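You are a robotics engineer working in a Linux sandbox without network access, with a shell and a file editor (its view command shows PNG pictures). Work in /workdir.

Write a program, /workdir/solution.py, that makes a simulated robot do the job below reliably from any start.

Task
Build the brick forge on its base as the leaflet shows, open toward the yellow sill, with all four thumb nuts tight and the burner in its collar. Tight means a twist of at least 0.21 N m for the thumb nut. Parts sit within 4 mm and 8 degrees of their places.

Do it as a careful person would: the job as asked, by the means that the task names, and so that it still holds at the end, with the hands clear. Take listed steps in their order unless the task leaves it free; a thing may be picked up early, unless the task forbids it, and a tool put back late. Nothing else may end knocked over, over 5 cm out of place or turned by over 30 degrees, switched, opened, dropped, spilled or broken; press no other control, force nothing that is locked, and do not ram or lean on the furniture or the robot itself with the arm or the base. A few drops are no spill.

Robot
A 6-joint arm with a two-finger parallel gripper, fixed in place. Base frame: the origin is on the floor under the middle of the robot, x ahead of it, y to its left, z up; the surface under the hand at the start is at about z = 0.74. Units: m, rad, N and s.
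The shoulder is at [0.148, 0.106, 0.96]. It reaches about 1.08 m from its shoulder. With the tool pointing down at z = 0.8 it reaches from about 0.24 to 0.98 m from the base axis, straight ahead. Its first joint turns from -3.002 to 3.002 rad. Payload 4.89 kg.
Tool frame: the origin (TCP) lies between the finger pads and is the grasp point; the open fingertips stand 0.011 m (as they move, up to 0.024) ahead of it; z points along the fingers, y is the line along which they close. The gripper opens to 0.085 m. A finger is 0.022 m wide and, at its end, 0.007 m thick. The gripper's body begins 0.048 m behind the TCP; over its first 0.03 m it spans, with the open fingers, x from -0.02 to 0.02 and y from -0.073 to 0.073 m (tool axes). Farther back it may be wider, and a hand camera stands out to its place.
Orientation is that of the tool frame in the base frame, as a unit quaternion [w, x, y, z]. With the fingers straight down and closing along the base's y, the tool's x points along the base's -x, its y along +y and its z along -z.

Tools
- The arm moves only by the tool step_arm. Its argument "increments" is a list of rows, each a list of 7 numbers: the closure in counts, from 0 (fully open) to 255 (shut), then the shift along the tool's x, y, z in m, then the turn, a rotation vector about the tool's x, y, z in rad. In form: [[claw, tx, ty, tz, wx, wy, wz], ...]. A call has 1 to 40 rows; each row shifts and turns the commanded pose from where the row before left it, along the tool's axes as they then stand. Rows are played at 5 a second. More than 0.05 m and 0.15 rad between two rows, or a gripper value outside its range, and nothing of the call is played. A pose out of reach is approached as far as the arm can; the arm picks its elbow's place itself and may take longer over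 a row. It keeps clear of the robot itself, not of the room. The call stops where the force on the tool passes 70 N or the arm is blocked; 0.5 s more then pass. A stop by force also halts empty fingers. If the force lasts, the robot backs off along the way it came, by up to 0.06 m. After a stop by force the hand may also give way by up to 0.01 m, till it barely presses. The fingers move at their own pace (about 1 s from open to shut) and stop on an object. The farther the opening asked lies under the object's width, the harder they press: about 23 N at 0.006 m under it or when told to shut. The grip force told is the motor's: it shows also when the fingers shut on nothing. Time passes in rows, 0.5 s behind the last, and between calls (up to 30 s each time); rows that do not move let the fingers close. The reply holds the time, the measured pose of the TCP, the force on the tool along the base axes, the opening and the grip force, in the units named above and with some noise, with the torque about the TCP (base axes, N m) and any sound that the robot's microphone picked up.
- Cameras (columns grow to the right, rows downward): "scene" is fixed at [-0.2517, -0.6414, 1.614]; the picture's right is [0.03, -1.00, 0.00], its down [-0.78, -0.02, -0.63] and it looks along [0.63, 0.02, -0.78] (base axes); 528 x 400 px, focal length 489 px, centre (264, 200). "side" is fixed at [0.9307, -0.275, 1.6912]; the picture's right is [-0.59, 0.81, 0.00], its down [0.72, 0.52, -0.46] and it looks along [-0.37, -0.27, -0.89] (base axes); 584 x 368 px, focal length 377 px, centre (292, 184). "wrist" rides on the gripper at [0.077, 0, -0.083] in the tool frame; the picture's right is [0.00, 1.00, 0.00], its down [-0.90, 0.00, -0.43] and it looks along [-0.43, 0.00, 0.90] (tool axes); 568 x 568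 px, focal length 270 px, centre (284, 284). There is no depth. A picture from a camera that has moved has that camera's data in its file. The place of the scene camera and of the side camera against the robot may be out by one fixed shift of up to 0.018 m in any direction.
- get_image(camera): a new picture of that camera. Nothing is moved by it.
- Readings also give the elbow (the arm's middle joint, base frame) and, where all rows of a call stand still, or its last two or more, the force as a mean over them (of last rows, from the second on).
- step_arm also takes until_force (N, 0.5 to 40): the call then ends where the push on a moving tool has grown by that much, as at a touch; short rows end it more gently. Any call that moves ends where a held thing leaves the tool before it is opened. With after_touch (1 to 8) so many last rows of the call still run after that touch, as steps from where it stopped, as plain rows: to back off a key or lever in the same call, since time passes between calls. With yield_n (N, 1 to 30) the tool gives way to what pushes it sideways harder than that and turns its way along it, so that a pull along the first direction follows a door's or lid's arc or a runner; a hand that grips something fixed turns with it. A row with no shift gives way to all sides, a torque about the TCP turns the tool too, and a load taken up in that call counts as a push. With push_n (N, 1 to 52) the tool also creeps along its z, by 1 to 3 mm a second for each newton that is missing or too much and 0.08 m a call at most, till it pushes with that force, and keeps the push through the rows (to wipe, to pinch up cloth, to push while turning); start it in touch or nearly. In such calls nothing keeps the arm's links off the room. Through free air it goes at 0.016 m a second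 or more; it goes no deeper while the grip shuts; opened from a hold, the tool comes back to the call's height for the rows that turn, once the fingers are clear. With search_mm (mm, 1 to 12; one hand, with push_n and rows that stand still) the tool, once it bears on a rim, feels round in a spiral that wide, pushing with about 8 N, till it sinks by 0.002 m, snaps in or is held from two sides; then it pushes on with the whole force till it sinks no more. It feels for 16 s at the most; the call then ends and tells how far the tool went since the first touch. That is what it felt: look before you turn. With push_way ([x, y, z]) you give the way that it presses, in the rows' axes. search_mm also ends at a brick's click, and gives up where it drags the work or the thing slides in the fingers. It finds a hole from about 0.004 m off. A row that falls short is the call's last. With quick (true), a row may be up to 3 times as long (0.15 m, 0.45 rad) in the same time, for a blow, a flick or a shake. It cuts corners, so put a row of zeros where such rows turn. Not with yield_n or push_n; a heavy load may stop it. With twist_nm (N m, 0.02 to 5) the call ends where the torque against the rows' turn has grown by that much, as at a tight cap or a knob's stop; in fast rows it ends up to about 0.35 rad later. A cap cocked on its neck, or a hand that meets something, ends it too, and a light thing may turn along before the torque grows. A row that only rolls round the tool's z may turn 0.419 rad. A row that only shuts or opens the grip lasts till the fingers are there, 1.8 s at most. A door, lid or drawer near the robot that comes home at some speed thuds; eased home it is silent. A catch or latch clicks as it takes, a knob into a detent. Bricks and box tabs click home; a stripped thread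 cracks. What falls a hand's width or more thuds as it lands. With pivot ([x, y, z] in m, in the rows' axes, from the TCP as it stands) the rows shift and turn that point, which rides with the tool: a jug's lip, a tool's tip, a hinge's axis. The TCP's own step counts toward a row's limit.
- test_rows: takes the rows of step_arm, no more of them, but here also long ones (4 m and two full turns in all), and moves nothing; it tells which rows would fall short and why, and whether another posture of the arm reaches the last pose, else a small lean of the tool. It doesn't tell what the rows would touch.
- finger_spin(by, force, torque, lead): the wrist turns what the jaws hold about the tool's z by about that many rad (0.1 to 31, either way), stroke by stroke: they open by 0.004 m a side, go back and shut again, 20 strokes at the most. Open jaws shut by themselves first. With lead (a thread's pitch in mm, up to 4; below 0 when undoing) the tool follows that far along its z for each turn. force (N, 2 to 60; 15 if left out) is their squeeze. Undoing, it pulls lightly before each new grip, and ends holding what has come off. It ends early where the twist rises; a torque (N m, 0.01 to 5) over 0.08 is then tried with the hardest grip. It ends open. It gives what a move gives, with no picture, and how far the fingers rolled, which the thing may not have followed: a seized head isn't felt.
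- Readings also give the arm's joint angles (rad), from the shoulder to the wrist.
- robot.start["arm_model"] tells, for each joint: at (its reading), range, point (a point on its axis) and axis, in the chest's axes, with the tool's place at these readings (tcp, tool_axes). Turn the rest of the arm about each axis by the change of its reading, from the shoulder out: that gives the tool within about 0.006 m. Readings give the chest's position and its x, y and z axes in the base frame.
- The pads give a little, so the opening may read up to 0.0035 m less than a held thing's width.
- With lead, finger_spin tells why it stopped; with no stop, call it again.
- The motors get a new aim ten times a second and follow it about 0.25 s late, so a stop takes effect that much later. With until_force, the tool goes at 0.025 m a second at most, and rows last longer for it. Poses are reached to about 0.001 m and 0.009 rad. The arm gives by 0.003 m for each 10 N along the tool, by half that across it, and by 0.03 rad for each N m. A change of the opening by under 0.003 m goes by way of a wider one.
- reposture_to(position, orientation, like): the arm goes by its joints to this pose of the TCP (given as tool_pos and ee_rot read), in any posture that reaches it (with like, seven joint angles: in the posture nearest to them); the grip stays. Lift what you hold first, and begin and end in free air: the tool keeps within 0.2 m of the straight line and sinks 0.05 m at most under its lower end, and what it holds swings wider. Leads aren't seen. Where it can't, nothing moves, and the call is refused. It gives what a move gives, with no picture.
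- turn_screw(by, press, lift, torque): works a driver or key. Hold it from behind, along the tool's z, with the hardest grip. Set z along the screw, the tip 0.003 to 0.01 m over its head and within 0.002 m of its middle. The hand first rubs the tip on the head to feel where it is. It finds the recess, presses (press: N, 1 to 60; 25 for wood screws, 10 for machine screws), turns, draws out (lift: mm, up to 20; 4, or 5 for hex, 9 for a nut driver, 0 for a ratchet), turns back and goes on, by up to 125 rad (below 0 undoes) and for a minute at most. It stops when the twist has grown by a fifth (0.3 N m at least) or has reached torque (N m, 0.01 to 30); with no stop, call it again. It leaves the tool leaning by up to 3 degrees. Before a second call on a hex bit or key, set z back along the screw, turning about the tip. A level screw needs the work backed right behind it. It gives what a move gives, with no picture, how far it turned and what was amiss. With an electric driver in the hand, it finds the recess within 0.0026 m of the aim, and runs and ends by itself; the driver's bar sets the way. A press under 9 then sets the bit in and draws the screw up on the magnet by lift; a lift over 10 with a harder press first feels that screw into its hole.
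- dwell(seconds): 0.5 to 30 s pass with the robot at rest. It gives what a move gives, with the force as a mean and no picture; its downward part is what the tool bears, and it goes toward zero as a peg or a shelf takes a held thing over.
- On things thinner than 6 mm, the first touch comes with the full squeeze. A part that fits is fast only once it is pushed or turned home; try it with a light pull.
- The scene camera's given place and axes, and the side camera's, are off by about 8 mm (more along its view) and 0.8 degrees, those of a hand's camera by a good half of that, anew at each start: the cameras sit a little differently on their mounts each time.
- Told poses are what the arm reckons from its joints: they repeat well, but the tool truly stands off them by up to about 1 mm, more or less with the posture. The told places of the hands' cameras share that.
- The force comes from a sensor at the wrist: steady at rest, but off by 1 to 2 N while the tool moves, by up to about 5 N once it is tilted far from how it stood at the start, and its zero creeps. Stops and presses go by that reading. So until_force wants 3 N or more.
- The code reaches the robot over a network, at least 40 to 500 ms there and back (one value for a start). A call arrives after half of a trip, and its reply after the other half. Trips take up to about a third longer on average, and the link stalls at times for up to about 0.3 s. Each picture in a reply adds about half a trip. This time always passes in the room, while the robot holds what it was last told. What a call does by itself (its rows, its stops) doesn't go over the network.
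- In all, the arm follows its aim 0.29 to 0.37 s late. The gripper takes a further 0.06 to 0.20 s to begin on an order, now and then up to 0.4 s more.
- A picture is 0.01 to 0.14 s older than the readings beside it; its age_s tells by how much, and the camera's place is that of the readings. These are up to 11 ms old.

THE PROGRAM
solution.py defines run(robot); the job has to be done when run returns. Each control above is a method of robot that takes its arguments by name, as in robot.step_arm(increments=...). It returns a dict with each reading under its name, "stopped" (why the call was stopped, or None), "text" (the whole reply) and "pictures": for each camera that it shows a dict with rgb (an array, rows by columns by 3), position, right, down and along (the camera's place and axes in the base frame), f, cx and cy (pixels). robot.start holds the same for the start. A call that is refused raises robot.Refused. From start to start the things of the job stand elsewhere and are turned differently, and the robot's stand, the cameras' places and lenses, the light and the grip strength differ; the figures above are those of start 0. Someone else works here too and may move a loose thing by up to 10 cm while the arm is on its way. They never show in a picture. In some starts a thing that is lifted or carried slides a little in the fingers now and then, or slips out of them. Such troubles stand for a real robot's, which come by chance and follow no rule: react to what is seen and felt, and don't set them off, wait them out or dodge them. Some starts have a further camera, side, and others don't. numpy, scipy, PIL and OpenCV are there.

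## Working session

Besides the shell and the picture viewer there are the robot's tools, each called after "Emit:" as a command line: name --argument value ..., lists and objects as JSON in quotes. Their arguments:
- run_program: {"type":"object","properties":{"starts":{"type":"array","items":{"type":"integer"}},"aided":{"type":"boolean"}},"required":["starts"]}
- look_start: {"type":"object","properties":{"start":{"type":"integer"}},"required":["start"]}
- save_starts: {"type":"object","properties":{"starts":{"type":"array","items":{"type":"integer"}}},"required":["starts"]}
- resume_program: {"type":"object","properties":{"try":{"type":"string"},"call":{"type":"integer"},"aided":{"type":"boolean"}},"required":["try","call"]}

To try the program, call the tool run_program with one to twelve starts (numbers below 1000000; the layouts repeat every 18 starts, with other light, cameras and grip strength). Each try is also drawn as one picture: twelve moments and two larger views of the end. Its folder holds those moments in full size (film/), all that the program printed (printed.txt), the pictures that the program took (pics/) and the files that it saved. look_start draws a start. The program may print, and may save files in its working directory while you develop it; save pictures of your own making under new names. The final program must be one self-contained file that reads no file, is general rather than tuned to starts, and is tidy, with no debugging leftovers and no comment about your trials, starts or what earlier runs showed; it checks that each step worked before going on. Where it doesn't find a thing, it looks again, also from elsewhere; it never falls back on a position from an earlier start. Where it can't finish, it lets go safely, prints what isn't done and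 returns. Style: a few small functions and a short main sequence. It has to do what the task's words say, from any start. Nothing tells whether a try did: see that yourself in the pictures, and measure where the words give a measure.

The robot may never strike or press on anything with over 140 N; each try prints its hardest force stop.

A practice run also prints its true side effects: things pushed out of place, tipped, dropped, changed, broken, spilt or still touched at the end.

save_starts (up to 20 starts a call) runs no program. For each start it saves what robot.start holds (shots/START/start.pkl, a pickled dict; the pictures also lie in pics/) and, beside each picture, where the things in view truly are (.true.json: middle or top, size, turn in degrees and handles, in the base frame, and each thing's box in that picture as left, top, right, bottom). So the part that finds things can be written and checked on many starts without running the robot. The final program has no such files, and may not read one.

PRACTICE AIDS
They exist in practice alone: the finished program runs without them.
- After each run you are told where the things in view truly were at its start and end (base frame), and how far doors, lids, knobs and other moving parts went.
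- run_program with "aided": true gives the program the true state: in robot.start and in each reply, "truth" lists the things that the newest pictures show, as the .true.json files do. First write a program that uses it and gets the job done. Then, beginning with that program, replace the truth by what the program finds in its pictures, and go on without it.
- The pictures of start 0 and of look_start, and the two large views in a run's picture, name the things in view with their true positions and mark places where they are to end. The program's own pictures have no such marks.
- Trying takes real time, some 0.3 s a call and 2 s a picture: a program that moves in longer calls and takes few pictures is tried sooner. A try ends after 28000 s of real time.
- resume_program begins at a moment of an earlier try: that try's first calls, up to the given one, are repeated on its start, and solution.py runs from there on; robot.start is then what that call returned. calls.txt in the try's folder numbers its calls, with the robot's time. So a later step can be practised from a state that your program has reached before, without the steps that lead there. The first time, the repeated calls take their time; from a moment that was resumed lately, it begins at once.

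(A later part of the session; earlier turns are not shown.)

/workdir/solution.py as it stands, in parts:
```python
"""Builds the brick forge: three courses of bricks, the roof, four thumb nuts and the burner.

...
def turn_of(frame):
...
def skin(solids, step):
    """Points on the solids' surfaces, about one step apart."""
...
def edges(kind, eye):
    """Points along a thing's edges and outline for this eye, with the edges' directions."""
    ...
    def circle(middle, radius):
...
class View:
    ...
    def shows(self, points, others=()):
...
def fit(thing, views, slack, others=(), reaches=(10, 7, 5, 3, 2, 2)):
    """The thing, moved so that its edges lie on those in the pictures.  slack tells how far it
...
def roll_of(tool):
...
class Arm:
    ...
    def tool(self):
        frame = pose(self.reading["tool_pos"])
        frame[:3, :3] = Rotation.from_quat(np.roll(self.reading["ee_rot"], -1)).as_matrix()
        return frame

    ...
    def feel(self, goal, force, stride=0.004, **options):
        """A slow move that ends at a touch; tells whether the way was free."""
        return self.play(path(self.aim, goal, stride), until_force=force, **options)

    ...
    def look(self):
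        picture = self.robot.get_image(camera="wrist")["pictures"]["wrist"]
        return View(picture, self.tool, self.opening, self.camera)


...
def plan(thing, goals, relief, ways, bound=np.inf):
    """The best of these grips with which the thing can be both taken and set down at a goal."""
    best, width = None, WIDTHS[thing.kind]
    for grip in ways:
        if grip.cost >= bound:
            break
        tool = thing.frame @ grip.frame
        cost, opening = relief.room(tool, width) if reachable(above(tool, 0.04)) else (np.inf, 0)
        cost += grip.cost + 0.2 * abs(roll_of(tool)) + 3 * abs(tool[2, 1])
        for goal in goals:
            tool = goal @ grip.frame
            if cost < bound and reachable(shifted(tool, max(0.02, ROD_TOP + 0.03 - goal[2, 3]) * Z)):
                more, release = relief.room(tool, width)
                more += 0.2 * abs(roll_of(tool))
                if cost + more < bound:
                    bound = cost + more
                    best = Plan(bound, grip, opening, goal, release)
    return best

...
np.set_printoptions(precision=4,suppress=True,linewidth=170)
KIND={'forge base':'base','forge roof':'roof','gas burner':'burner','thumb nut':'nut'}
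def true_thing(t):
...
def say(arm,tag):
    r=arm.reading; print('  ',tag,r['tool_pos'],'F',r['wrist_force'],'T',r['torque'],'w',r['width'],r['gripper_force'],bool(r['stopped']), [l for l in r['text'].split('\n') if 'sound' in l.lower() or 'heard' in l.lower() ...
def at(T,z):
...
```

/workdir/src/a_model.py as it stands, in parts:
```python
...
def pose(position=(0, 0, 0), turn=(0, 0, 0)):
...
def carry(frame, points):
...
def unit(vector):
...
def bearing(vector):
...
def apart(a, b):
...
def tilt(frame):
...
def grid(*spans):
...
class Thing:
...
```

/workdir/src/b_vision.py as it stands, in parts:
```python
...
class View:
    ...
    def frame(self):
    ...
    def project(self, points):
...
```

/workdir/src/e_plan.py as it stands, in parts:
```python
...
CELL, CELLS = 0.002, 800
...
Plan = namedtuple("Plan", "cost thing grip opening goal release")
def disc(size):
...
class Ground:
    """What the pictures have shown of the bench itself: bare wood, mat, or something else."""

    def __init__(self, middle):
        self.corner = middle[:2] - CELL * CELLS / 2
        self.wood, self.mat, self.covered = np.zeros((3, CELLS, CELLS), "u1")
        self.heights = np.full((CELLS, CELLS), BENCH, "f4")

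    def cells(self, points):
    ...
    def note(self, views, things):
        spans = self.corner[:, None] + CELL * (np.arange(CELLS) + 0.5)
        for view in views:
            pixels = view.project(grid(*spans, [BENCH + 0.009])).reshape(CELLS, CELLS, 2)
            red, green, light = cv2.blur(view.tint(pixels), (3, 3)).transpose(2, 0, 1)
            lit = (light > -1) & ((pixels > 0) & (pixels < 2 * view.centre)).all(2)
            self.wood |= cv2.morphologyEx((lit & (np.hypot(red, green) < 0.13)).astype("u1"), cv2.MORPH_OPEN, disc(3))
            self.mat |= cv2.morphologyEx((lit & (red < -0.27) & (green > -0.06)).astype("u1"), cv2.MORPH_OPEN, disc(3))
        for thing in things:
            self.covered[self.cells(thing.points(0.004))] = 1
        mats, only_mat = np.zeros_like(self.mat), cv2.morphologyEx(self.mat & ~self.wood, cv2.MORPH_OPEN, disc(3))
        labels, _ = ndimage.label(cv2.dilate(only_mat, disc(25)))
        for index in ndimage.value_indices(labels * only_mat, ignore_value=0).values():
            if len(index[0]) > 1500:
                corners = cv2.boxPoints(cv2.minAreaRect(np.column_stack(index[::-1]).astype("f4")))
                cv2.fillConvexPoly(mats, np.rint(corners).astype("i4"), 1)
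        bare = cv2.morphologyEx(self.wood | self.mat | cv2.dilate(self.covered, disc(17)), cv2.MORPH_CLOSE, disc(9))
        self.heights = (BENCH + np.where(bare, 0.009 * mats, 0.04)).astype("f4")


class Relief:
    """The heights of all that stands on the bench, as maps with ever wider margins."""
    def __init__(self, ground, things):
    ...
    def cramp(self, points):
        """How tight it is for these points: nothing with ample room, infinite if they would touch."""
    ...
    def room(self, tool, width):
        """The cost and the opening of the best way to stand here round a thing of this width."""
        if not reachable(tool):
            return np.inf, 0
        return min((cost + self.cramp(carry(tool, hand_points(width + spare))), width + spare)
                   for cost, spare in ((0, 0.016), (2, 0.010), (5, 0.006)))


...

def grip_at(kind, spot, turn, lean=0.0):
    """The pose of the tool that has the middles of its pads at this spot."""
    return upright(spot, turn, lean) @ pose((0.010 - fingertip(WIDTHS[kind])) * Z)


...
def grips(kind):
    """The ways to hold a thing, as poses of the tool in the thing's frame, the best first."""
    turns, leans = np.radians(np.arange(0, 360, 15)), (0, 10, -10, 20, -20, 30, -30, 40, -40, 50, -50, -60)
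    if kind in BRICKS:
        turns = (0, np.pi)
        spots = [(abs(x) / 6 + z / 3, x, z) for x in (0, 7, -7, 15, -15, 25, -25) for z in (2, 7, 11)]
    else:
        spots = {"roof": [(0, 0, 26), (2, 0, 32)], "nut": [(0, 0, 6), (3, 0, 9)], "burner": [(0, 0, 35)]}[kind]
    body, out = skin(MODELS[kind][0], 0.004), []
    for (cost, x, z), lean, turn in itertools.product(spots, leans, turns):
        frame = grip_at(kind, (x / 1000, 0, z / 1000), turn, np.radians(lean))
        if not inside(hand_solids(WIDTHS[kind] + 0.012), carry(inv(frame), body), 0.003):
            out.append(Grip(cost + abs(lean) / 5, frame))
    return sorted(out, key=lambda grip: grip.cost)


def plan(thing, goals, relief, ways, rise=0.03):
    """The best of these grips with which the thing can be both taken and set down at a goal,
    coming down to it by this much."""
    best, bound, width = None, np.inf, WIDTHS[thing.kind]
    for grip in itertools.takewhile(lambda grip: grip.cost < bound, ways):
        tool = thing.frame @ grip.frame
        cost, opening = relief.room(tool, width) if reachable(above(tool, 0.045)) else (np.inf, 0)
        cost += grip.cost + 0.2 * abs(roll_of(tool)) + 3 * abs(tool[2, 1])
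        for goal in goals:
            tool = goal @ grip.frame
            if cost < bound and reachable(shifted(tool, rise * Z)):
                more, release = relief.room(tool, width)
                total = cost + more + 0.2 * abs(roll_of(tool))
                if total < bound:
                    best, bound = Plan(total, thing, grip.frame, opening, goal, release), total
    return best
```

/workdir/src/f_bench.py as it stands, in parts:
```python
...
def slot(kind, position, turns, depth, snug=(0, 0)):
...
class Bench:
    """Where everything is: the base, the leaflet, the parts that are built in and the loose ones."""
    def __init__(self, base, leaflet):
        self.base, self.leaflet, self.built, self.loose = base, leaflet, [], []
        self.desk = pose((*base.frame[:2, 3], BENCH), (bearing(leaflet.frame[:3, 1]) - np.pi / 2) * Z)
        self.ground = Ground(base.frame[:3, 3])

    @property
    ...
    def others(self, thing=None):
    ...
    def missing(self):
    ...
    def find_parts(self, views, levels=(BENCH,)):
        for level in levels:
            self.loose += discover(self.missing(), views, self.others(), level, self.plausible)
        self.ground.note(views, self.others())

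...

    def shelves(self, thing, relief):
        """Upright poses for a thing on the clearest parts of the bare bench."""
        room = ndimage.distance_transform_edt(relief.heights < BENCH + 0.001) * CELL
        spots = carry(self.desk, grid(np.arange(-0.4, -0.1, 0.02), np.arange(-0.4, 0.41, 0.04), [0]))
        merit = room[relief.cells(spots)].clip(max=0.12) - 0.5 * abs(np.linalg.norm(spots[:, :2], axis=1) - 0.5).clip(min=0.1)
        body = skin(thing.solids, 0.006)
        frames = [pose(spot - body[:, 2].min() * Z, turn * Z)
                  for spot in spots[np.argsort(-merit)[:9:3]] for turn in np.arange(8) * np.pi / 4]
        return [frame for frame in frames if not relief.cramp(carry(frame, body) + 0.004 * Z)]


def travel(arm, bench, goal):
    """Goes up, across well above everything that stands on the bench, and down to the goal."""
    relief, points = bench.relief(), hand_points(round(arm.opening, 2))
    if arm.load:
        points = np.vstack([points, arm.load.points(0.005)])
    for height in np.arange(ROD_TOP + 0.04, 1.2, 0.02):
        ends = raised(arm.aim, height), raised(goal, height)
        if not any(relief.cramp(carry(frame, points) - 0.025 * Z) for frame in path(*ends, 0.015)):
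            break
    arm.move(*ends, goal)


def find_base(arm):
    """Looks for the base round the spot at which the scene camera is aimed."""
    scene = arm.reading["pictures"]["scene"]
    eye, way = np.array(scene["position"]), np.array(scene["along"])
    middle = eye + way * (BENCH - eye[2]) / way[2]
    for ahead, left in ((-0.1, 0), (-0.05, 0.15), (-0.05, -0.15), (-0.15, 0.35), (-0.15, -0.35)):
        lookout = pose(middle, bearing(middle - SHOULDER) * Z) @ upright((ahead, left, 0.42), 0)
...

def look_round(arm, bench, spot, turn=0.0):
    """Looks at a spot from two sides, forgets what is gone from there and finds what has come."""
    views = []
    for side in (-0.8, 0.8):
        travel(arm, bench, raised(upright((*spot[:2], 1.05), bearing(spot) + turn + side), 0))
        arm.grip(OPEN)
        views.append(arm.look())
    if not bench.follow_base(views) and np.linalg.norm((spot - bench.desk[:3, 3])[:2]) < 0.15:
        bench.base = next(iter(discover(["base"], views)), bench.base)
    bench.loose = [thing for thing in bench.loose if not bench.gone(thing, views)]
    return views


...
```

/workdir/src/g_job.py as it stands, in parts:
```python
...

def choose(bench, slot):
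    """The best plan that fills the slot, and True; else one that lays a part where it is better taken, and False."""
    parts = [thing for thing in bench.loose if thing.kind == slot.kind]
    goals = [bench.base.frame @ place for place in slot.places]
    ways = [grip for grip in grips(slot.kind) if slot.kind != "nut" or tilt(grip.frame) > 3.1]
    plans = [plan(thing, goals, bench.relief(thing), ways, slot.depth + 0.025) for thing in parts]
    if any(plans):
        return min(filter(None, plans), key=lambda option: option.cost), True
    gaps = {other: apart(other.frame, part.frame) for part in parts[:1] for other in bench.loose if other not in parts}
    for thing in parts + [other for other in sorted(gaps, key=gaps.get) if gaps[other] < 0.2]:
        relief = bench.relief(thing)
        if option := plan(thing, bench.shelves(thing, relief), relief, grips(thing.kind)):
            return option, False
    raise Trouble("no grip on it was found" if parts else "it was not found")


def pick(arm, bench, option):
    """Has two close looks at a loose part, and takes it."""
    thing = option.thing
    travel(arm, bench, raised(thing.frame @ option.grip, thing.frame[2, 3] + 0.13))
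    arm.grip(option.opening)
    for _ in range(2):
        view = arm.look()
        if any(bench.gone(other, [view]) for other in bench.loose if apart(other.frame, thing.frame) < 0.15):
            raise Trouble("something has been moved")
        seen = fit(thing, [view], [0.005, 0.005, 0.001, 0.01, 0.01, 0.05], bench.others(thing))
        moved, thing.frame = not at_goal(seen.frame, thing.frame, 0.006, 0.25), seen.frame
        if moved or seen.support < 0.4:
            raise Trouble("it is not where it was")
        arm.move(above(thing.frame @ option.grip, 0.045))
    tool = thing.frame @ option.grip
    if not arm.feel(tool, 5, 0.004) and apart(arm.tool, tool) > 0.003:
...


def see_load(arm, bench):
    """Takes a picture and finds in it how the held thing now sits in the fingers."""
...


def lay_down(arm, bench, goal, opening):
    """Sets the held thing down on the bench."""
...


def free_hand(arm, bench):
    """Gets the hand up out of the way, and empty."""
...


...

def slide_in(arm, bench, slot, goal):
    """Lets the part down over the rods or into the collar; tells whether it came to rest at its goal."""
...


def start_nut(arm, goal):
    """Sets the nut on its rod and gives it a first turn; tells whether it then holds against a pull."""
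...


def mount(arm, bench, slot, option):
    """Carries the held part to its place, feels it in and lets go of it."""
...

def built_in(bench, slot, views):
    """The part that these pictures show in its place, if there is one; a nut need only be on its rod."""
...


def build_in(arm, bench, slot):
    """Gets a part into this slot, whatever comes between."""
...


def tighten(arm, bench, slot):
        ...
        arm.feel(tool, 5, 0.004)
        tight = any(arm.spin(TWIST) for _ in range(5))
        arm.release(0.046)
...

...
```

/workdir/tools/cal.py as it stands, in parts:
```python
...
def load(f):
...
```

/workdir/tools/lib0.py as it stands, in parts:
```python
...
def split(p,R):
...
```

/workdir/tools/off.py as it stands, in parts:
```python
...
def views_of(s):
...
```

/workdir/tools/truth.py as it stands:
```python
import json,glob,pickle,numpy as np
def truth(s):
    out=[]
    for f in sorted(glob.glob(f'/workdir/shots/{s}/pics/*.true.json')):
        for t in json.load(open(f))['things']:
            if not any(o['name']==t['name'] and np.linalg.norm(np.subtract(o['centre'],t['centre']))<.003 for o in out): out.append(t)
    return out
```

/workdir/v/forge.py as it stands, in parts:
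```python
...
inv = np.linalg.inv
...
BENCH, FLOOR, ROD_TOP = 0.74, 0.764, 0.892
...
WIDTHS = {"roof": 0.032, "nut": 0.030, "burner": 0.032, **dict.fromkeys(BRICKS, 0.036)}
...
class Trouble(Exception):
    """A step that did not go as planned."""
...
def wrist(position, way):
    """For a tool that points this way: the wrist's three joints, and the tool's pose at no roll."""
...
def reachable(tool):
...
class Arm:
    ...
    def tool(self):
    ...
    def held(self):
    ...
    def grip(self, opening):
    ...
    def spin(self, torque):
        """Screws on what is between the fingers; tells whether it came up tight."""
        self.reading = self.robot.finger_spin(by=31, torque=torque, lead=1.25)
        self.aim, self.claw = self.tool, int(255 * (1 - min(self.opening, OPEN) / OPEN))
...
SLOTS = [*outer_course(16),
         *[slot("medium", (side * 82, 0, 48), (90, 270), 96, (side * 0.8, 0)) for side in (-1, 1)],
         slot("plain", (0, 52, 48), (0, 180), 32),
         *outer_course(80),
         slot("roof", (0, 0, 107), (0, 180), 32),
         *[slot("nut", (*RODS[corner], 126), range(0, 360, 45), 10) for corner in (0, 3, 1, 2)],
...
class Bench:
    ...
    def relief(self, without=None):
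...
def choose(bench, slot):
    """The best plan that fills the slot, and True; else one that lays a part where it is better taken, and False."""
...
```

```bash
cd /workdir/tools; cat > t14.py <<'EOF'
from off import *
from PIL import Image
for s in map(int,sys.argv[1:]):
    bench=pickle.load(open(f'/workdir/v/bench{s}.pkl','rb')); t0=time.time(); out=[]
    H=bench.relief().heights; im=cv2.applyColorMap((np.sqrt((H-BENCH).clip(0,.3)/.3)*255).astype('u1'),cv2.COLORMAP_TURBO)[::-1,::-1,::-1]
    M=cv2.getRotationMatrix2D((400,400),-np.degrees(bearing(bench.desk[:3,0])),1); Image.fromarray(cv2.warpAffine(np.ascontiguousarray(im),M,(800,800),flags=0)[230:660,70:730]).save(f'/workdir/v/relief{s}.png')
    for sl in SLOTS:
        for k in range(3):
            try: o,direct=choose(bench,sl)
            except Trouble as e: out.append(f'{sl.kind} XXX {e}'); break
            bench.loose.remove(o.thing); ln=lambda T:np.degrees(np.pi-tilt(T))
            out.append(f'{"" if direct else "STAGE "}{o.thing.kind[:3]}{o.cost:.0f}'+(f'/{ln(o.thing.frame@o.grip):.0f},{ln(o.goal@o.grip):.0f}' if ln(o.thing.frame@o.grip)+ln(o.goal@o.grip)>5 else ''))
            if direct: break
            bench.loose.append(Thing(o.thing.kind,o.goal))
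        bench.built.append(Thing(sl.kind,sl.places[0]))
    print(s,round(time.time()-t0),' '.join(out),flush=True)
EOF
(python3 t14.py 0 1 2 3 4 5 6 7 8 > ../v/a.txt 2>&1 &  python3 t14.py 9 10 11 12 13 14 15 16 17 > ../v/b.txt 2>&1; wait); cat ../v/a.txt ../v/b.txt; python3 -c "
from PIL import Image; import numpy as np
I=[np.array(Image.open(f'/workdir/v/relief{s}.png')) for s in (0,1,2,13,14,17)]
Image.fromarray(np.vstack([np.hstack(I[i:i+2]) for i in (0,2,4)])).save('/workdir/v/g.png')"
```

```text
0 11 lon8/10,10 sho5/8,0 sho7 med1 med10/29,20 pla1/6,0 lon1 sho1 sho3/10,10 roo4/20,20 nut0 nut0 nut0 nut0 bur0
1 10 lon8/10,10 sho5 sho5 med1 med1 pla1 lon1 sho6/20,20 short XXX no grip on it was found roo4/20,20 nut0 nut0/7,0 nut0/18,0 nut XXX no grip on it was found bur6/31,30
2 7 lon15/10,10 sho5 sho5 med1 med1 pla1 lon1 sho1 sho1/7,0 roo2/10,10 nut0 nut0 nut0 STAGE nut2/44,10 nut0 bur4/21,20
3 8 lon7/10,10 sho5 sho5 med1 med1/6,0 pla1 lon1 sho1 sho1 roo0 nut0 nut0 STAGE nut3/1,10 nut0 nut XXX no grip on it was found bur0
4 7 lon8/10,10 sho4 sho4 med1 med1 pla1/6,0 lon1 sho1 sho1 roo0 nut0 nut0 nut0 nut XXX no grip on it was found bur0
5 6 lon8/6,10 sho4 sho4 med1/7,0 med1 pla1 lon1 sho1 sho1 roo0 nut0 nut0 nut0 nut0 bur0
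6 9 lon8/10,10 sho5/8,0 sho5 med1 med1 pla1/5,0 lon1 sho1 sho9/30,30 roo2/10,10 nut0 nut0 nut0 STAGE nut2/10,10 nut0 bur0
7 5 lon8/10,10 sho5 sho5 med1 med1 pla1/7,0 lon5/20,20 sho1 sho1 roo2/10,10 nut0 nut0 nut0/7,0 nut0 bur0
8 6 lon7/10,10 sho5/7,0 sho5 med1 med1 pla4 lon1 sho1 sho1 roo0 nut0 nut0 nut0 nut0 bur0
9 10 lon8/10,10 sho5 sho5 med1 med3 pla1 lon1 sho1 sho1 roo0 nut0 nut0 nut0 nut0 bur2/11,10
10 7 lon8/10,10 sho5 sho5/9,0 med1 med1 pla1 lon3/10,10 sho1 sho1 roo0 nut0 nut0 nut0 nut0 bur0
11 9 lon8/10,10 sho5/6,0 sho13/40,40 med1 med1 pla1 lon1 sho1 sho2 roo0 nut0 nut0 nut0 nut0 bur0
12 9 lon7/10,10 sho4 sho4 med1 med1/6,0 pla1 lon1 sho1 sho3/9,10 roo4/20,20 nut0 nut0 nut0 STAGE nut7/42,10 nut0 bur2/11,10
13 6 lon10/10,10 sho5 sho5 med1 med1 pla1/6,0 lon1 sho1/6,0 sho1 roo2/10,10 nut0 nut0 nut0 nut2/44,0 bur0
14 7 lon8/10,10 sho4 sho5 med1 med2 pla1 lon1 sho1 sho1 roo0 nut0 nut0 nut0 nut0 burner XXX no grip on it was found
15 7 lon8/10,10 sho5 sho5 med1 med1 pla1 lon1 sho1/6,0 sho1 roo0 nut0 nut0 nut0 nut0 bur0
16 6 lon15/10,10 sho5 sho5 med1 med1 pla1/7,0 lon3 sho1 sho1 roo0 nut0 nut0 nut0 nut0 bur0
17 7 lon8/10,10 sho4 sho5 med1 med1 pla1 lon5 sho1 sho1/5,0 roo0 nut0 nut0 nut0/6,0 nut1 bur6/62,30
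```

View /workdir/v/g.png

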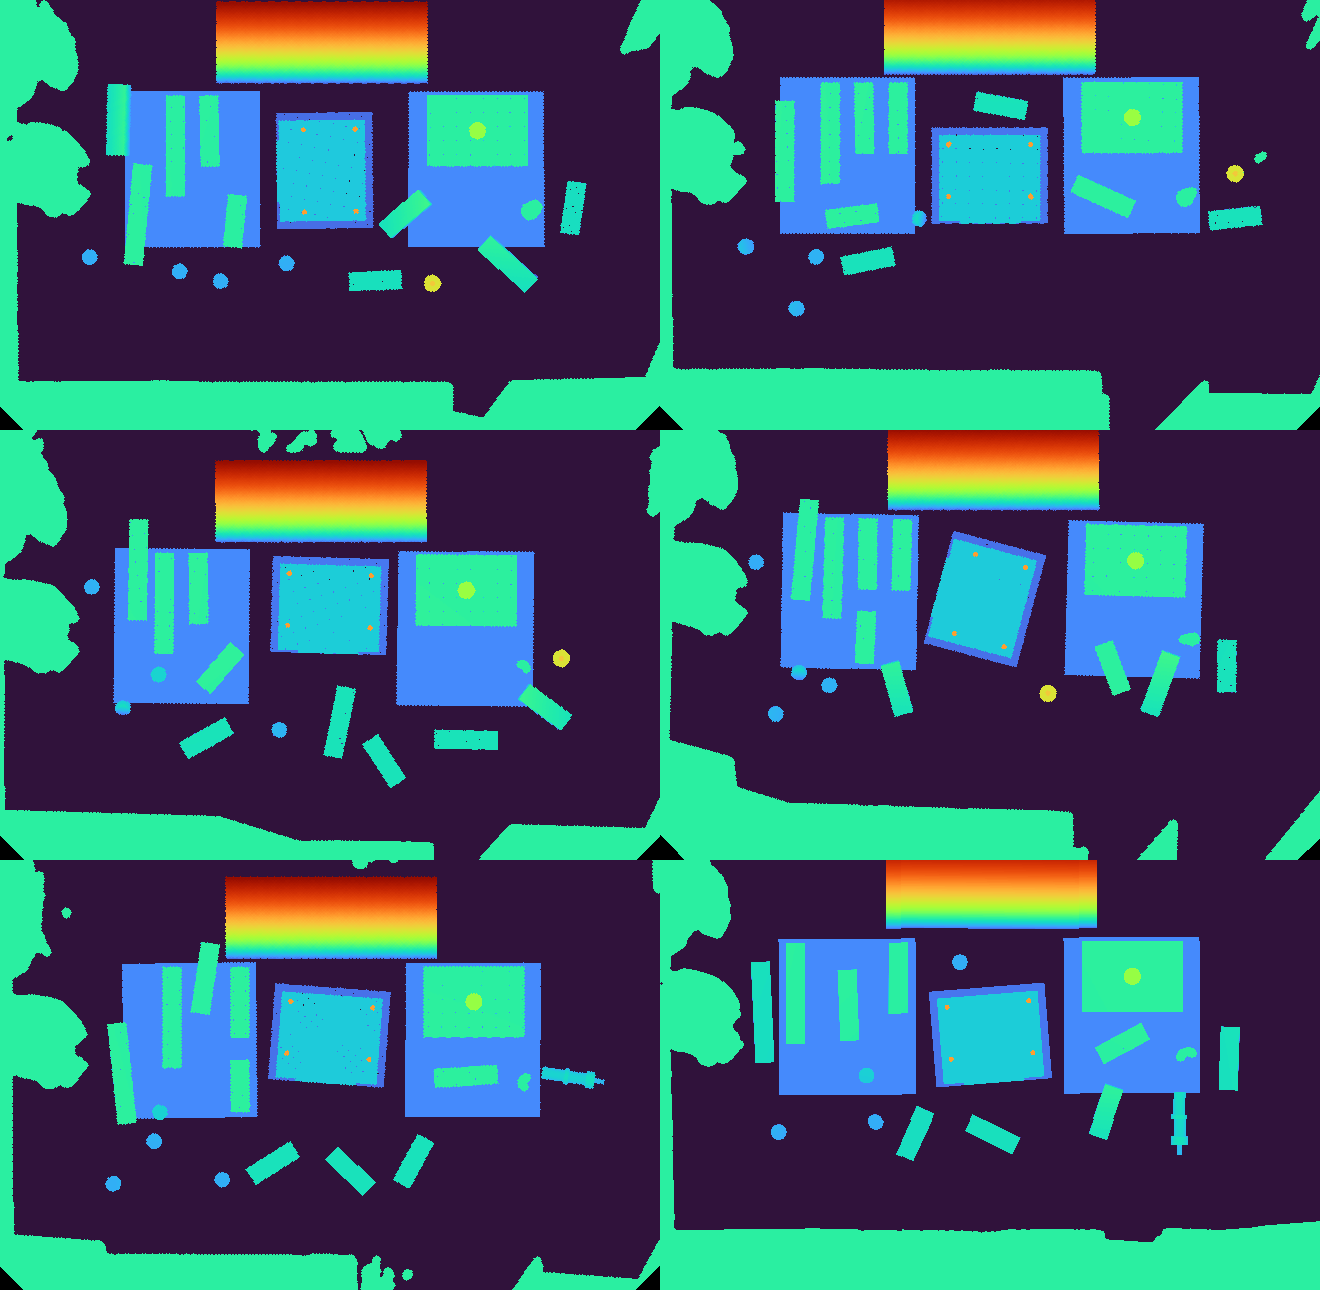

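```bash
cd /workdir; python3 - <<'EOF'
def sub(f,a,b):
    s=open(f).read(); assert s.count(a)==1,(f,a,s.count(a)); open(f,'w').write(s.replace(a,b))
E='src/e_plan.py'
sub(E,'''    def __init__(self, middle):
        self.corner = middle[:2] - CELL * CELLS / 2
        self.wood, self.mat, self.covered = np.zeros((3, CELLS, CELLS), "u1")
        self.heights = np.full((CELLS, CELLS), BENCH, "f4")
''','''    def __init__(self, desk):
        self.corner = desk[:2, 3] - CELL * CELLS / 2
        self.points = grid(*self.corner[:, None] + CELL * (np.arange(CELLS) + 0.5), [BENCH + 0.009])
        self.wood, self.mat, self.covered = np.zeros((3, CELLS, CELLS), "u1")
        ahead, left, _ = carry(inv(desk), self.points).T.reshape(3, CELLS, CELLS)
        self.walls = (ahead > 0.4) | (left < -0.63)
        self.heights = np.full((CELLS, CELLS), BENCH, "f4")
''')
sub(E,'''        spans = self.corner[:, None] + CELL * (np.arange(CELLS) + 0.5)
''','')
sub(E,"view.project(grid(*spans, [BENCH + 0.009]))","view.project(self.points)")
sub(E,"np.where(bare, 0.009 * mats, 0.04)).astype","np.where(bare, 0.009 * mats, 0.04) + self.walls).astype")
sub(E,'''        if not reachable(tool):
            return np.inf, 0
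''','''        if not reachable(tool) or self.cramp(wrist_points(tool)) == np.inf:
            return np.inf, 0
''')
sub(E,'''def grip_at(''','''def wrist_points(tool):
    return (wrist(tool[:3, 3], tool[:3, 2])[0][:, None] + 0.065 * unit(grid(*[(-1, 0, 1)] * 3))).reshape(-1, 3)


def grip_at(''')
sub(E,'''    turns, leans = np.radians(np.arange(0, 360, 15)), (0, 10, -10, 20, -20, 30, -30, 40, -40, 50, -50, -60)
''','''    turns, leans = np.radians(np.arange(0, 360, 15)), range(-90, 91, 10) if kind == "burner" else range(-50, 51, 10)
''')
sub(E,'"nut": [(0, 0, 6), (3, 0, 9)]','"nut": [(0, 0, 6), (3, 0, 9), (7, 0, 12)]')
F='src/f_bench.py'
sub(F,'''        self.desk = pose((*base.frame[:2, 3], BENCH), (bearing(leaflet.frame[:3, 1]) - np.pi / 2) * Z)
        self.ground = Ground(base.frame[:3, 3])
''','''        self.desk = pose((*leaflet.frame[:2, 3], BENCH), (bearing(leaflet.frame[:3, 1]) - np.pi / 2) * Z) @ pose(-0.18 * X)
        self.ground = Ground(self.desk)
''')
sub(F,"np.linalg.norm((spot - bench.desk[:3, 3])[:2]) < 0.15","np.linalg.norm((spot - bench.base.frame[:3, 3])[:2]) < 0.15")
G='src/g_job.py'
sub(G,'''def pick(arm''','''def hemmed_in(bench):
    """The loose parts that would be hard to get at once the forge stands."""
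    forge = [Thing(slot.kind, bench.base.frame @ slot.places[0]) for slot in SLOTS[:-1]]
    relief = Relief(bench.ground, forge + [bench.base, bench.leaflet])
    return [thing for thing in bench.loose if apart(thing.frame, bench.base.frame) < 0.25 and not any(
        grip.cost + relief.room(thing.frame @ grip.frame, WIDTHS[thing.kind])[0] < 9 for grip in grips(thing.kind))]


def pick(arm''')
EOF
cd tools; cat > t14.py <<'EOF'
from off import *
from PIL import Image
ln=lambda T:np.degrees(np.pi-tilt(T))
def txt(o): return f'{o.thing.kind[:3]}{o.cost:.0f}'+(f'/{ln(o.thing.frame@o.grip):.0f},{ln(o.goal@o.grip):.0f}' if ln(o.thing.frame@o.grip)+ln(o.goal@o.grip)>15 else '')
for s in map(int,sys.argv[1:]):
    old=pickle.load(open(f'/workdir/v/bench{s}.pkl','rb')); t0=time.time(); out=[]
    bench=Bench(old.base,old.leaflet); bench.loose=old.loose; bench.ground.note(views_of(s)[:7],bench.others())
    H=bench.relief().heights; im=cv2.applyColorMap((np.sqrt((H-BENCH).clip(0,.3)/.3)*255).astype('u1'),cv2.COLORMAP_TURBO)[::-1,::-1,::-1]
    M=cv2.getRotationMatrix2D((400,400),-np.degrees(bearing(bench.desk[:3,0])),1); Image.fromarray(cv2.warpAffine(np.ascontiguousarray(im),M,(800,800),flags=0)[230:660,70:730]).save(f'/workdir/v/relief{s}.png')
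    for t in hemmed_in(bench):
        R=bench.relief(t); o=plan(t,bench.shelves(t,R),R,grips(t.kind)); out.append('EARLY '+(txt(o) if o else t.kind+' XXX'))
        if o: bench.loose.remove(t); bench.loose.append(Thing(t.kind,o.goal))
    for sl in SLOTS:
        for k in range(3):
            try: o,direct=choose(bench,sl)
            except Trouble as e: out.append(f'{sl.kind} XXX {e}'); break
            bench.loose.remove(o.thing)
            out.append(f'{"" if direct else "STAGE "}'+txt(o))
            if direct: break
            bench.loose.append(Thing(o.thing.kind,o.goal))
        bench.built.append(Thing(sl.kind,sl.places[0]))
    print(s,round(time.time()-t0),' '.join(out),flush=True)
EOF
(python3 t14.py 0 1 2 3 4 5 6 7 8 > ../v/a.txt 2>&1 &  python3 t14.py 9 10 11 12 13 14 15 16 17 > ../v/b.txt 2>&1; wait); cat ../v/a.txt ../v/b.txt; python3 -c "
from PIL import Image; import numpy as np
I=[np.array(Image.open(f'/workdir/v/relief{s}.png')) for s in (3,4,6,11)]
Image.fromarray(np.vstack([np.hstack(I[i:i+2]) for i in (0,2)])).save('/workdir/v/g.png')"
```

```text
0 11 lon7/10,10 sho5 sho5 med1 med10/29,20 pla1 lon1 sho1 sho3/10,10 roo4/20,20 nut0 nut0 nut0 nut0 bur0
1 11 EARLY sho1 EARLY nut16/3,50 lon8/10,10 sho5 sho5 med2 med1 pla1 lon1 sho1 sho6/20,20 roo4/20,20 nut0 nut0 nut0 nut0/18,0 bur6/31,30
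2 7 lon15/10,10 sho5 sho5 med1 med1 pla1 lon1 sho1 sho1 roo2/10,10 nut0 nut0 nut0 STAGE nut2/44,10 nut0 bur4/21,20
3 8 lon8/10,10 sho5 sho5 med1 med1 pla1 lon1 sho1 sho2 roo0 nut0 nut0 nut7 nut10 bur0
4 8 lon8/10,10 sho4 sho4 med1 med1 pla1 lon1 sho1 sho1 roo0 nut0 nut0 nut0 nut7 bur0
5 8 lon8/6,10 sho4 sho4 med1 med1 pla1 lon1 sho1 sho1 roo0 nut0 nut0 nut0 nut0 bur0
6 11 lon8/10,10 sho5 sho5 med1 med1 pla1 lon1 sho1 sho9/30,30 roo2/10,10 nut0 nut0 nut0 STAGE nut2/10,10 nut0 bur0
7 9 lon8/10,10 sho5 sho5 med1 med3 pla1 lon5/20,20 sho1 sho1 roo2/10,10 nut0 nut0 nut0 nut0 bur0
8 6 EARLY pla1 lon7/10,10 sho5 sho5 med1 med1 pla1 lon1 sho1 sho1 roo0 nut0 nut0 nut0 nut0 bur0
9 9 lon8/10,10 sho5 sho5 med1 med3 pla1 lon1 sho1 sho1 roo0 nut0 nut0 nut0 nut0 bur2/11,10
10 5 lon8/10,10 sho5 sho5 med1 med1 pla1 lon3/10,10 sho1 sho1 roo0 nut0 nut0 nut0 nut0 bur0
11 10 lon8/10,10 sho5 sho13/40,40 med1 med1 pla1 lon1 sho1 sho2 roo0 nut0 nut0 nut0 nut0 bur0
12 10 lon8/10,10 sho4 sho4 med1 med1 pla1 lon1 sho1 sho3/9,10 roo4/20,20 nut0 nut0 nut0 STAGE nut8/32,20 nut0 bur2/11,10
13 7 lon10/10,10 sho5 sho5 med1 med1 pla1 lon1 sho1 sho1 roo2/10,10 nut0 nut0 nut0 nut2/44,0 bur0
14 7 lon7/10,10 sho4 sho5 med1 med2 pla1 lon1 sho1 sho1 roo0 nut0 nut0 nut0 nut0 bur18/1,90
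15 8 lon8/10,10 sho5 sho5 med1 med1 pla1 lon1 sho1 sho1 roo0 nut0 nut0 nut0 nut0 bur0
16 7 lon15/10,10 sho5 sho5 med1 med1 pla1 lon3 sho1 sho1 roo0 nut0 nut0 nut0 nut0 bur0
17 9 lon8/10,10 sho4 sho5 med1 med1 pla1 lon7 sho1 sho1 roo0 nut0 nut0 nut0 nut1 bur6/62,30
```

View /workdir/v/g.png

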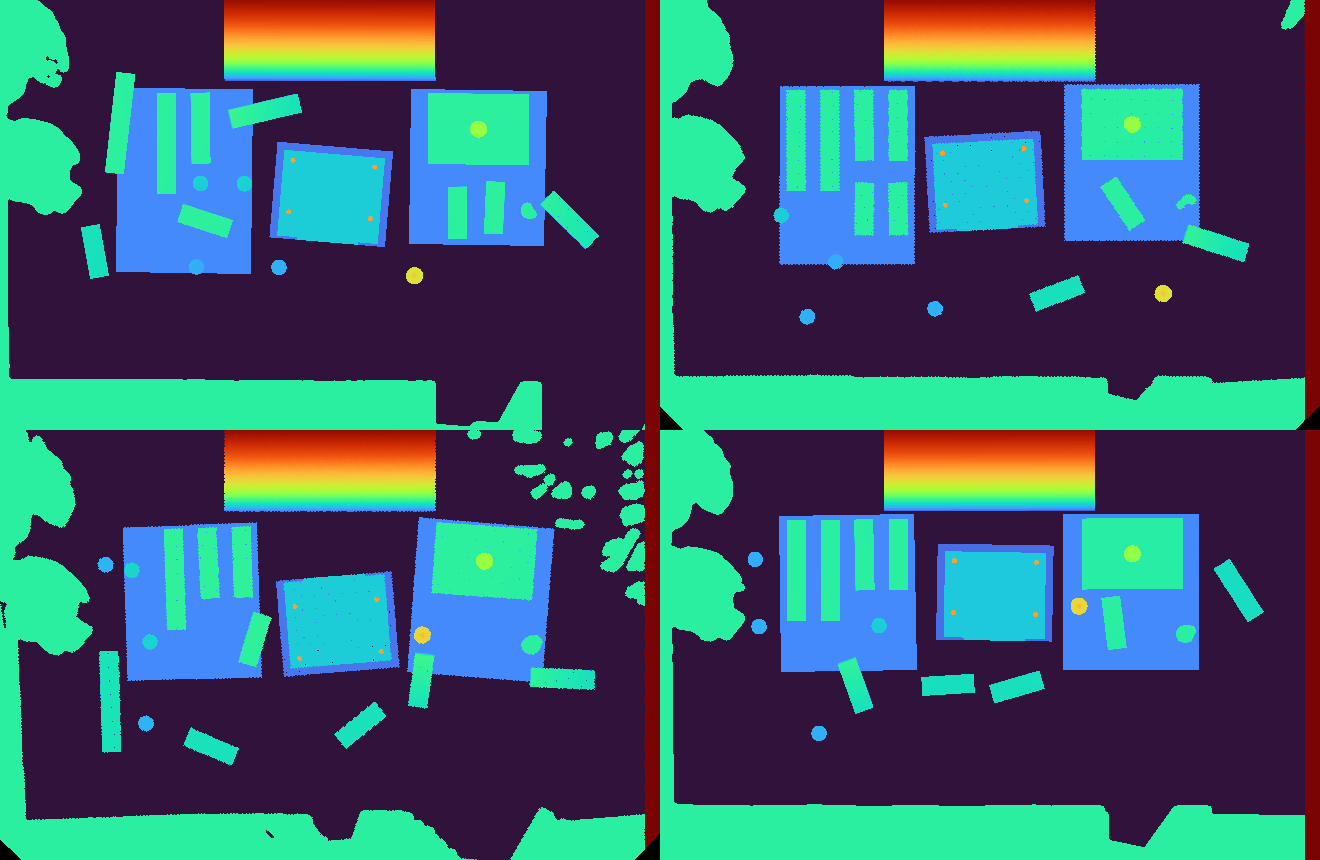

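```bash
cd /workdir; python3 - <<'EOF'
def sub(f,a,b):
    s=open(f).read(); assert s.count(a)==1,(f,a,s.count(a)); open(f,'w').write(s.replace(a,b))
E='src/e_plan.py'
sub(E,"(red < -0.27) & (green > -0.06)).astype(\"u1\"), cv2.MORPH_OPEN, disc(3))","(red < -0.31) & (green > -0.06)).astype(\"u1\"), cv2.MORPH_OPEN, disc(5))")
sub(E,"cv2.morphologyEx(self.mat & ~self.wood, cv2.MORPH_OPEN, disc(3))","cv2.morphologyEx(self.mat & ~self.wood, cv2.MORPH_OPEN, disc(5))")
sub(E,'''        if not reachable(tool) or self.cramp(wrist_points(tool)) == np.inf:
            return np.inf, 0
        return min((cost + self.cramp(''','''        if not reachable(tool) or self.cramp(wrist_points(tool)) == np.inf:
            return np.inf, 0
        strain = 0.2 * abs(roll_of(tool)) + 12 * (np.pi - tilt(tool)) ** 3
        return min((strain + cost + self.cramp(''')
sub(E,"cost += grip.cost + 0.2 * abs(roll_of(tool)) + 3 * abs(tool[2, 1])","cost += grip.cost + 3 * abs(tool[2, 1])")
sub(E,'''                total = cost + more + 0.2 * abs(roll_of(tool))
                if total < bound:
                    best, bound = Plan(total, thing, grip.frame, opening, goal, release), total
''','''                if cost + more < bound:
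                    bound = cost + more
                    best = Plan(bound, thing, grip.frame, opening, goal, release)
''')
F='src/f_bench.py'
s=open(F).read(); i=s.index('    def shelves('); j=s.index('def travel(')
s=s[:i]+'''    def shelves(self, thing, relief):
        """Poses for a thing on the clearest parts of the bare bench: upright, but a burner that lies
        stays lying, with its head toward the robot."""
        room = ndimage.distance_transform_edt(relief.heights < BENCH + 0.001) * CELL
        spots = carry(self.desk, grid(np.arange(-0.4, -0.1, 0.02), np.arange(-0.4, 0.41, 0.04), [0]))
        merit = room[relief.cells(spots)].clip(max=0.12) - 0.5 * abs(np.linalg.norm(spots[:, :2], axis=1) - 0.55).clip(min=0.1)
        lying = thing.kind == "burner" and tilt(thing.frame) > 1.2
        attitude, body = pose(turn=turn_of(thing.frame) * lying), skin(thing.solids, 0.006)
        frames = [pose(spot - carry(attitude, body)[:, 2].min() * Z, turn * Z) @ attitude
                  for spot in spots[np.argsort(-merit)[:9:3]] for turn in np.arange(8) * np.pi / 4]
        return [frame for frame in frames if not relief.cramp(carry(frame, body) + 0.004 * Z)
                and not (lying and frame[:2, 2] @ unit(frame[:2, 3]) > -0.6)]

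    def put_aside(self, things):
        """A plan that lays one of these things, the first that allows of it, where it is easier to take."""
        for thing in things:
            relief = self.relief(thing)
            if option := plan(thing, self.shelves(thing, relief), relief, grips(thing.kind)):
                return option

    def hemmed_in(self):
        """The loose parts that would be hard to get at once the forge stands."""
        forge = [Thing(slot.kind, self.base.frame @ slot.places[0]) for slot in SLOTS[:-1]]
        relief = Relief(self.ground, forge + [self.base, self.leaflet])
        return [thing for thing in self.loose if apart(thing.frame, self.base.frame) < 0.25 and not any(
            grip.cost + relief.room(thing.frame @ grip.frame, WIDTHS[thing.kind])[0] < 10 for grip in grips(thing.kind))]


'''+s[j:]
open(F,'w').write(s)
G='src/g_job.py'
s=open(G).read(); i=s.index('def choose('); j=s.index('def pick(')
s=s[:i]+'''def choose(bench, slot):
    """The next plan, and whether it fills the slot rather than laying a part aside."""
    if len(bench.built) < 9 and (option := bench.put_aside(bench.hemmed_in())):
        return option, False
    parts = [thing for thing in bench.loose if thing.kind == slot.kind]
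    goals = [bench.base.frame @ place for place in slot.places]
    ways = [grip for grip in grips(slot.kind) if np.pi - tilt(grip.frame) < (0.1 if slot.kind == "nut" else 0.9)]
    plans = [plan(thing, goals, bench.relief(thing), ways, slot.depth + 0.025) for thing in parts]
    if any(plans):
        return min(filter(None, plans), key=lambda option: option.cost), True
    neighbours = [other for other in bench.loose if any(apart(other.frame, part.frame) < 0.15 for part in parts)]
    if option := bench.put_aside(parts + neighbours):
        return option, False
    raise Trouble("no grip on it was found" if parts else "it was not found")


'''+s[j:]
open(G,'w').write(s)
T='tools/t14.py'
s=open(T).read(); i=s.index('    for t in hemmed_in'); j=s.index('    for sl in SLOTS'); open(T,'w').write((s[:i]+s[j:]).replace('range(3)','range(5)'))
EOF
cat > tools/debug.py <<'EOF'


# ================= development only
import pickle, time, traceback
from PIL import Image
np.set_printoptions(precision=1,suppress=True,linewidth=200)
G=globals(); D=dict(n=0,arm=None,bench=None,truth=[],views=[])
SKIP_SPIN=False
KIND={'forge base':'base','forge roof':'roof','gas burner':'burner','thumb nut':'nut'}
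def dv(a,b): return f"{np.round((a[:3,3]-b[:3,3])*1000,1)}{np.round(np.degrees(turn_of(a@inv(b))),1)}".replace('  ',' ').replace('[ ','[')
def now(): return f"{D['arm'].reading['time']:.0f}s#{D['n']}"
def true_near(t):
    c=t.frame@np.array([0,{'base':-.01}.get(t.kind,0),{'base':.052,'roof':.015}.get(t.kind,0),1])
    m=[x for x in D['truth'] if KIND.get(x['name'],x['name'].split()[0])==t.kind and np.linalg.norm(x['centre']-c[:3])<.03]
    return f" err{np.round((c[:3]-m[0]['centre'])*1000,1)} tilt {np.degrees(tilt(t.frame)):.0f}/{m[0]['tilt']}" if m else ''
def overlay(view,things,name):
    im=view.rgb.copy()
    for t in things:
        p,_=edges(t.kind,carry(inv(t.frame),view.eye)); p=carry(t.frame,p); p=p[view.shows(p,things)]
        if len(p):
            for u,v in view.project(p): cv2.circle(im,(int(u*16),int(v*16)),8,(0,255,255),-1,cv2.LINE_AA,4)
    Image.fromarray(im).save(name+'.jpg',quality=88)
class Spy:
    def __init__(s,r): s.r=r; s.start=r.start; s.Refused=r.Refused
    def __getattr__(s,k):
        def f(**kw):
            D['n']+=1; out=getattr(s.r,k)(**kw)
            if k=='get_image': D['truth']=out.get('truth',[])
            snd=[l for l in out['text'].split('\n') if l.startswith(('sound','heard'))]
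            if k=='finger_spin': print('    spin',now(),out['tool_pos'],out['fingers rolled'],out['stopped'],snd)
            elif snd or out['stopped'] and not ('until_force' in kw and 'touch' in out['stopped']+'touch'): print('    !!',now(),out['stopped'],snd,out['tool_pos'],out['wrist_force'])
            return out
        return f
def spy(name,after,owner=None):
    old=getattr(owner,name) if owner else G[name]
    def new(*a,**k):
        try: r=old(*a,**k)
        except Trouble as e:
            if not getattr(e,'told',0): e.told=1; print('  TROUBLE in',name,now(),e); snap()
            raise
        after(r,*a,**k); return r
    setattr(owner,name,new) if owner else G.__setitem__(name,new)
def snap():
    a,b=D['arm'],D['bench']
    if b and D['views']: overlay(D['views'][-1],b.others()+([a.held] if a.load else []),f"t{D['n']}")
def on_look(v,arm):
    D['views'].append(v); del D['views'][:-3]
    pickle.dump(dict(rgb=cv2.imencode('.png',v.rgb)[1],f=v.f,told=v.told,tool=v.tool,opening=v.opening,mount=arm.camera.mount,wood=arm.camera.wood,truth=D['truth'],load=arm.load and (arm.load.kind,arm.load.frame),things=D['bench'] and [(t.kind,t.frame) for t in D['bench'].others()]),open(f"v{D['n']}.pkl",'wb'))
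spy('look',on_look,Arm)
def on_survey(b,arm): D['bench']=b; print('survey',now(),'missing',b.missing(),'base',round(b.base.support,2),true_near(b.base),arm.camera.mount[:3,3]*1000)
spy('survey',on_survey)
lean=lambda T:round(np.degrees(np.pi-tilt(T)))
spy('choose',lambda r,b,s:print(len(b.built),s.kind,now(),'direct' if r[1] else 'ASIDE '+r[0].thing.kind,np.round(r[0].thing.frame[:3,3]*1000),f'cost {r[0].cost:.1f} lean {lean(r[0].thing.frame@r[0].grip)},{lean(r[0].goal@r[0].grip)} open {r[0].opening*1000:.0f},{r[0].release*1000:.0f}'))
spy('pick',lambda r,a,b,o:print('  picked',now(),a.opening,a.reading['gripper_force']))
old_see=see_load
def see_load(arm,bench):
    before=arm.load.frame; v=old_see(arm,bench); s=fit(arm.held,[v],[1e-5]*6,[bench.base],(3,)).support
    print('   load',now(),dv(arm.load.frame,before),f'{s:.2f} z {arm.held.frame[2,3]*1000:.1f}',true_near(arm.held)); return v
spy('see_load',lambda *a:0)
old_follow=Bench.follow_base
def follow(self,views,way=()):
    before=self.base.frame; ok=old_follow(self,views,way); print('   base',ok,dv(self.base.frame,before),f'{self.base.support:.2f}',true_near(self.base)); return ok
Bench.follow_base=follow
spy('centre',lambda r,a:print('   centre',dv(r,D['pre'])[:16]))
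old_centre=centre
def centre(arm): D['pre']=arm.aim; return old_centre(arm)
spy('feel',lambda r,a,g,f,*k:(not r) and print('   touch',now(),f,dv(a.tool,g).split(']')[0]+']'),Arm)
spy('slide_in',lambda r,a,b,s,g:print('  slide_in',r,dv(a.held.frame,g)))
spy('start_nut',lambda r,a,g:print('  start_nut',r,dv(a.held.frame,g)))
spy('built_in',lambda r,b,s,v:print('  built_in',r and (dv(r.frame,b.base.frame@s.places[0]),round(r.support,2),true_near(r))))
spy('gone',lambda r,b,t,v:r and print('  gone',t.kind,np.round(t.frame[:3,3]*1000)),Bench)
spy('discover',lambda r,*a,**k:D['bench'] and print('  found',[(t.kind,np.round(t.frame[:3,3]*1000),round(t.support,2),true_near(t)) for t in r]))
for n in ('mount','lay_down','tighten','align','free_hand','look_round','build_in'): spy(n,lambda *a:0)
old_init=Arm.__init__
def init(self,robot): old_init(self,robot); D['arm']=self
Arm.__init__=init
old_run=run
def run(robot):
    if SKIP_SPIN: G['tighten']=lambda *a:0
    t0=time.time()
    try: old_run(Spy(robot))
    except Exception: traceback.print_exc(file=__import__('sys').stdout)
    print('real',round(time.time()-t0),'cpu',round(time.process_time()))
EOF
cat > tools/build.sh <<'EOF'
#!/bin/bash
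cd /workdir; cat src/[a-z]_*.py > solution.py; for f in "$@"; do cat tools/$f.py >> solution.py; done; python3 -m py_compile solution.py && wc -l solution.py; rm -rf __pycache__
EOF
chmod +x tools/build.sh; cd tools; (python3 t14.py 0 1 2 3 4 5 6 7 8 > ../v/a.txt 2>&1 &  python3 t14.py 9 10 11 12 13 14 15 16 17 > ../v/b.txt 2>&1; wait); cat ../v/a.txt ../v/b.txt; python3 -c "
from PIL import Image; import numpy as np
I=[np.array(Image.open(f'/workdir/v/relief{s}.png').resize((440,287))) for s in range(18)]
Image.fromarray(np.vstack([np.hstack(I[i:i+3]) for i in range(0,18,3)])).save('/workdir/v/g.png')"
```

```text
0 12 lon7/10,10 sho5 sho5 med1 med12/29,20 pla1 lon1 sho1 sho3/10,10 roo5/20,20 nut0 nut0 nut0 nut0 bur0
1 13 STAGE sho1 STAGE nut23/21,40 lon8/10,10 sho5 sho5 med2 med1 pla1 lon1 sho1 sho7/20,20 roo5/20,20 nut0 nut0 nut0 nut1/18,0 bur10/31,30
2 7 lon16/10,10 sho5 sho5 med1 med1 pla1 lon1 sho1 sho1 roo2/10,10 nut0 nut0 nut0 STAGE nut7/34,20 nut0 bur5/21,20
3 9 lon8/10,10 sho5 sho5 med1 med1 pla1 lon1 sho1 sho1 roo0 nut0 nut0 nut0 nut10 bur0
4 9 lon8/10,10 sho4 sho4 med1 med1 pla1 lon1 sho1 sho1 roo0 nut0 nut0 nut0 nut0 bur0
5 9 lon8/6,10 sho4 sho4 med1 med1 pla1 lon1 sho1 sho1 roo0 nut0 nut0 nut0 nut0 bur0
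6 14 lon8/10,10 sho5 sho5 med1 med1 pla1 lon1 sho1 sho9/10,10 roo2/10,10 nut0 nut0 nut0 STAGE nut2/10,10 nut0 bur0
7 7 lon8/10,10 sho5 sho5 med1 med3 pla1 lon6/10,10 sho1 sho1 roo2/10,10 nut0 nut0 nut0 nut0 bur0
8 6 STAGE pla1 lon7/10,10 sho5 sho5 med1 med1 pla1 lon1 sho1 sho1 roo0 nut0 nut0 nut0 nut0 bur0
9 10 lon8/10,10 sho5 sho5 med1 med3 pla1 lon1 sho1 sho1 roo0 nut0 nut0 nut0 nut0 bur2/11,10
10 5 lon8/10,10 sho5 sho5 med1 med1 pla1 lon3/10,10 sho1 sho1 roo0 nut0 nut0 nut0 nut0 bur0
11 11 lon8/10,10 sho5 sho22/40,40 med1 med1 pla1 lon1 sho1 sho2 roo0 nut0 nut0 nut0 nut0 bur0
12 10 lon8/10,10 sho4 sho4 med1 med1 pla1 lon1 sho1 sho3/9,10 roo5/20,20 nut0 nut0 nut0 STAGE nut10/32,20 nut0 bur2/11,10
13 9 lon10/10,10 sho5 sho5 med1 med1 pla1 lon1 sho1 sho1 roo2/10,10 nut0 nut0 nut0 nut7/44,0 bur0
14 10 lon7/10,10 sho4 sho5 med1 med2 pla1 lon1 sho1 sho1 roo0 nut0 nut0 nut0 nut0 STAGE bur19 STAGE bur15/21,21 STAGE bur15/21,21 STAGE bur15/21,21 STAGE bur15/21,21
15 8 lon8/10,10 sho5 sho5 med1 med1 pla1 lon1 sho1 sho1 roo0 nut0 nut0 nut0 nut0 bur0
16 9 lon15/10,10 sho5 sho5 med1 med1 pla1 lon3 sho1 sho1 roo0 nut0 nut0 nut0 nut0 bur0
17 9 lon8/10,10 sho4 sho5 med1 med1 pla1 lon7 sho1 sho1 roo0 nut0 nut0 nut0 nut1 bur22/52,40
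```

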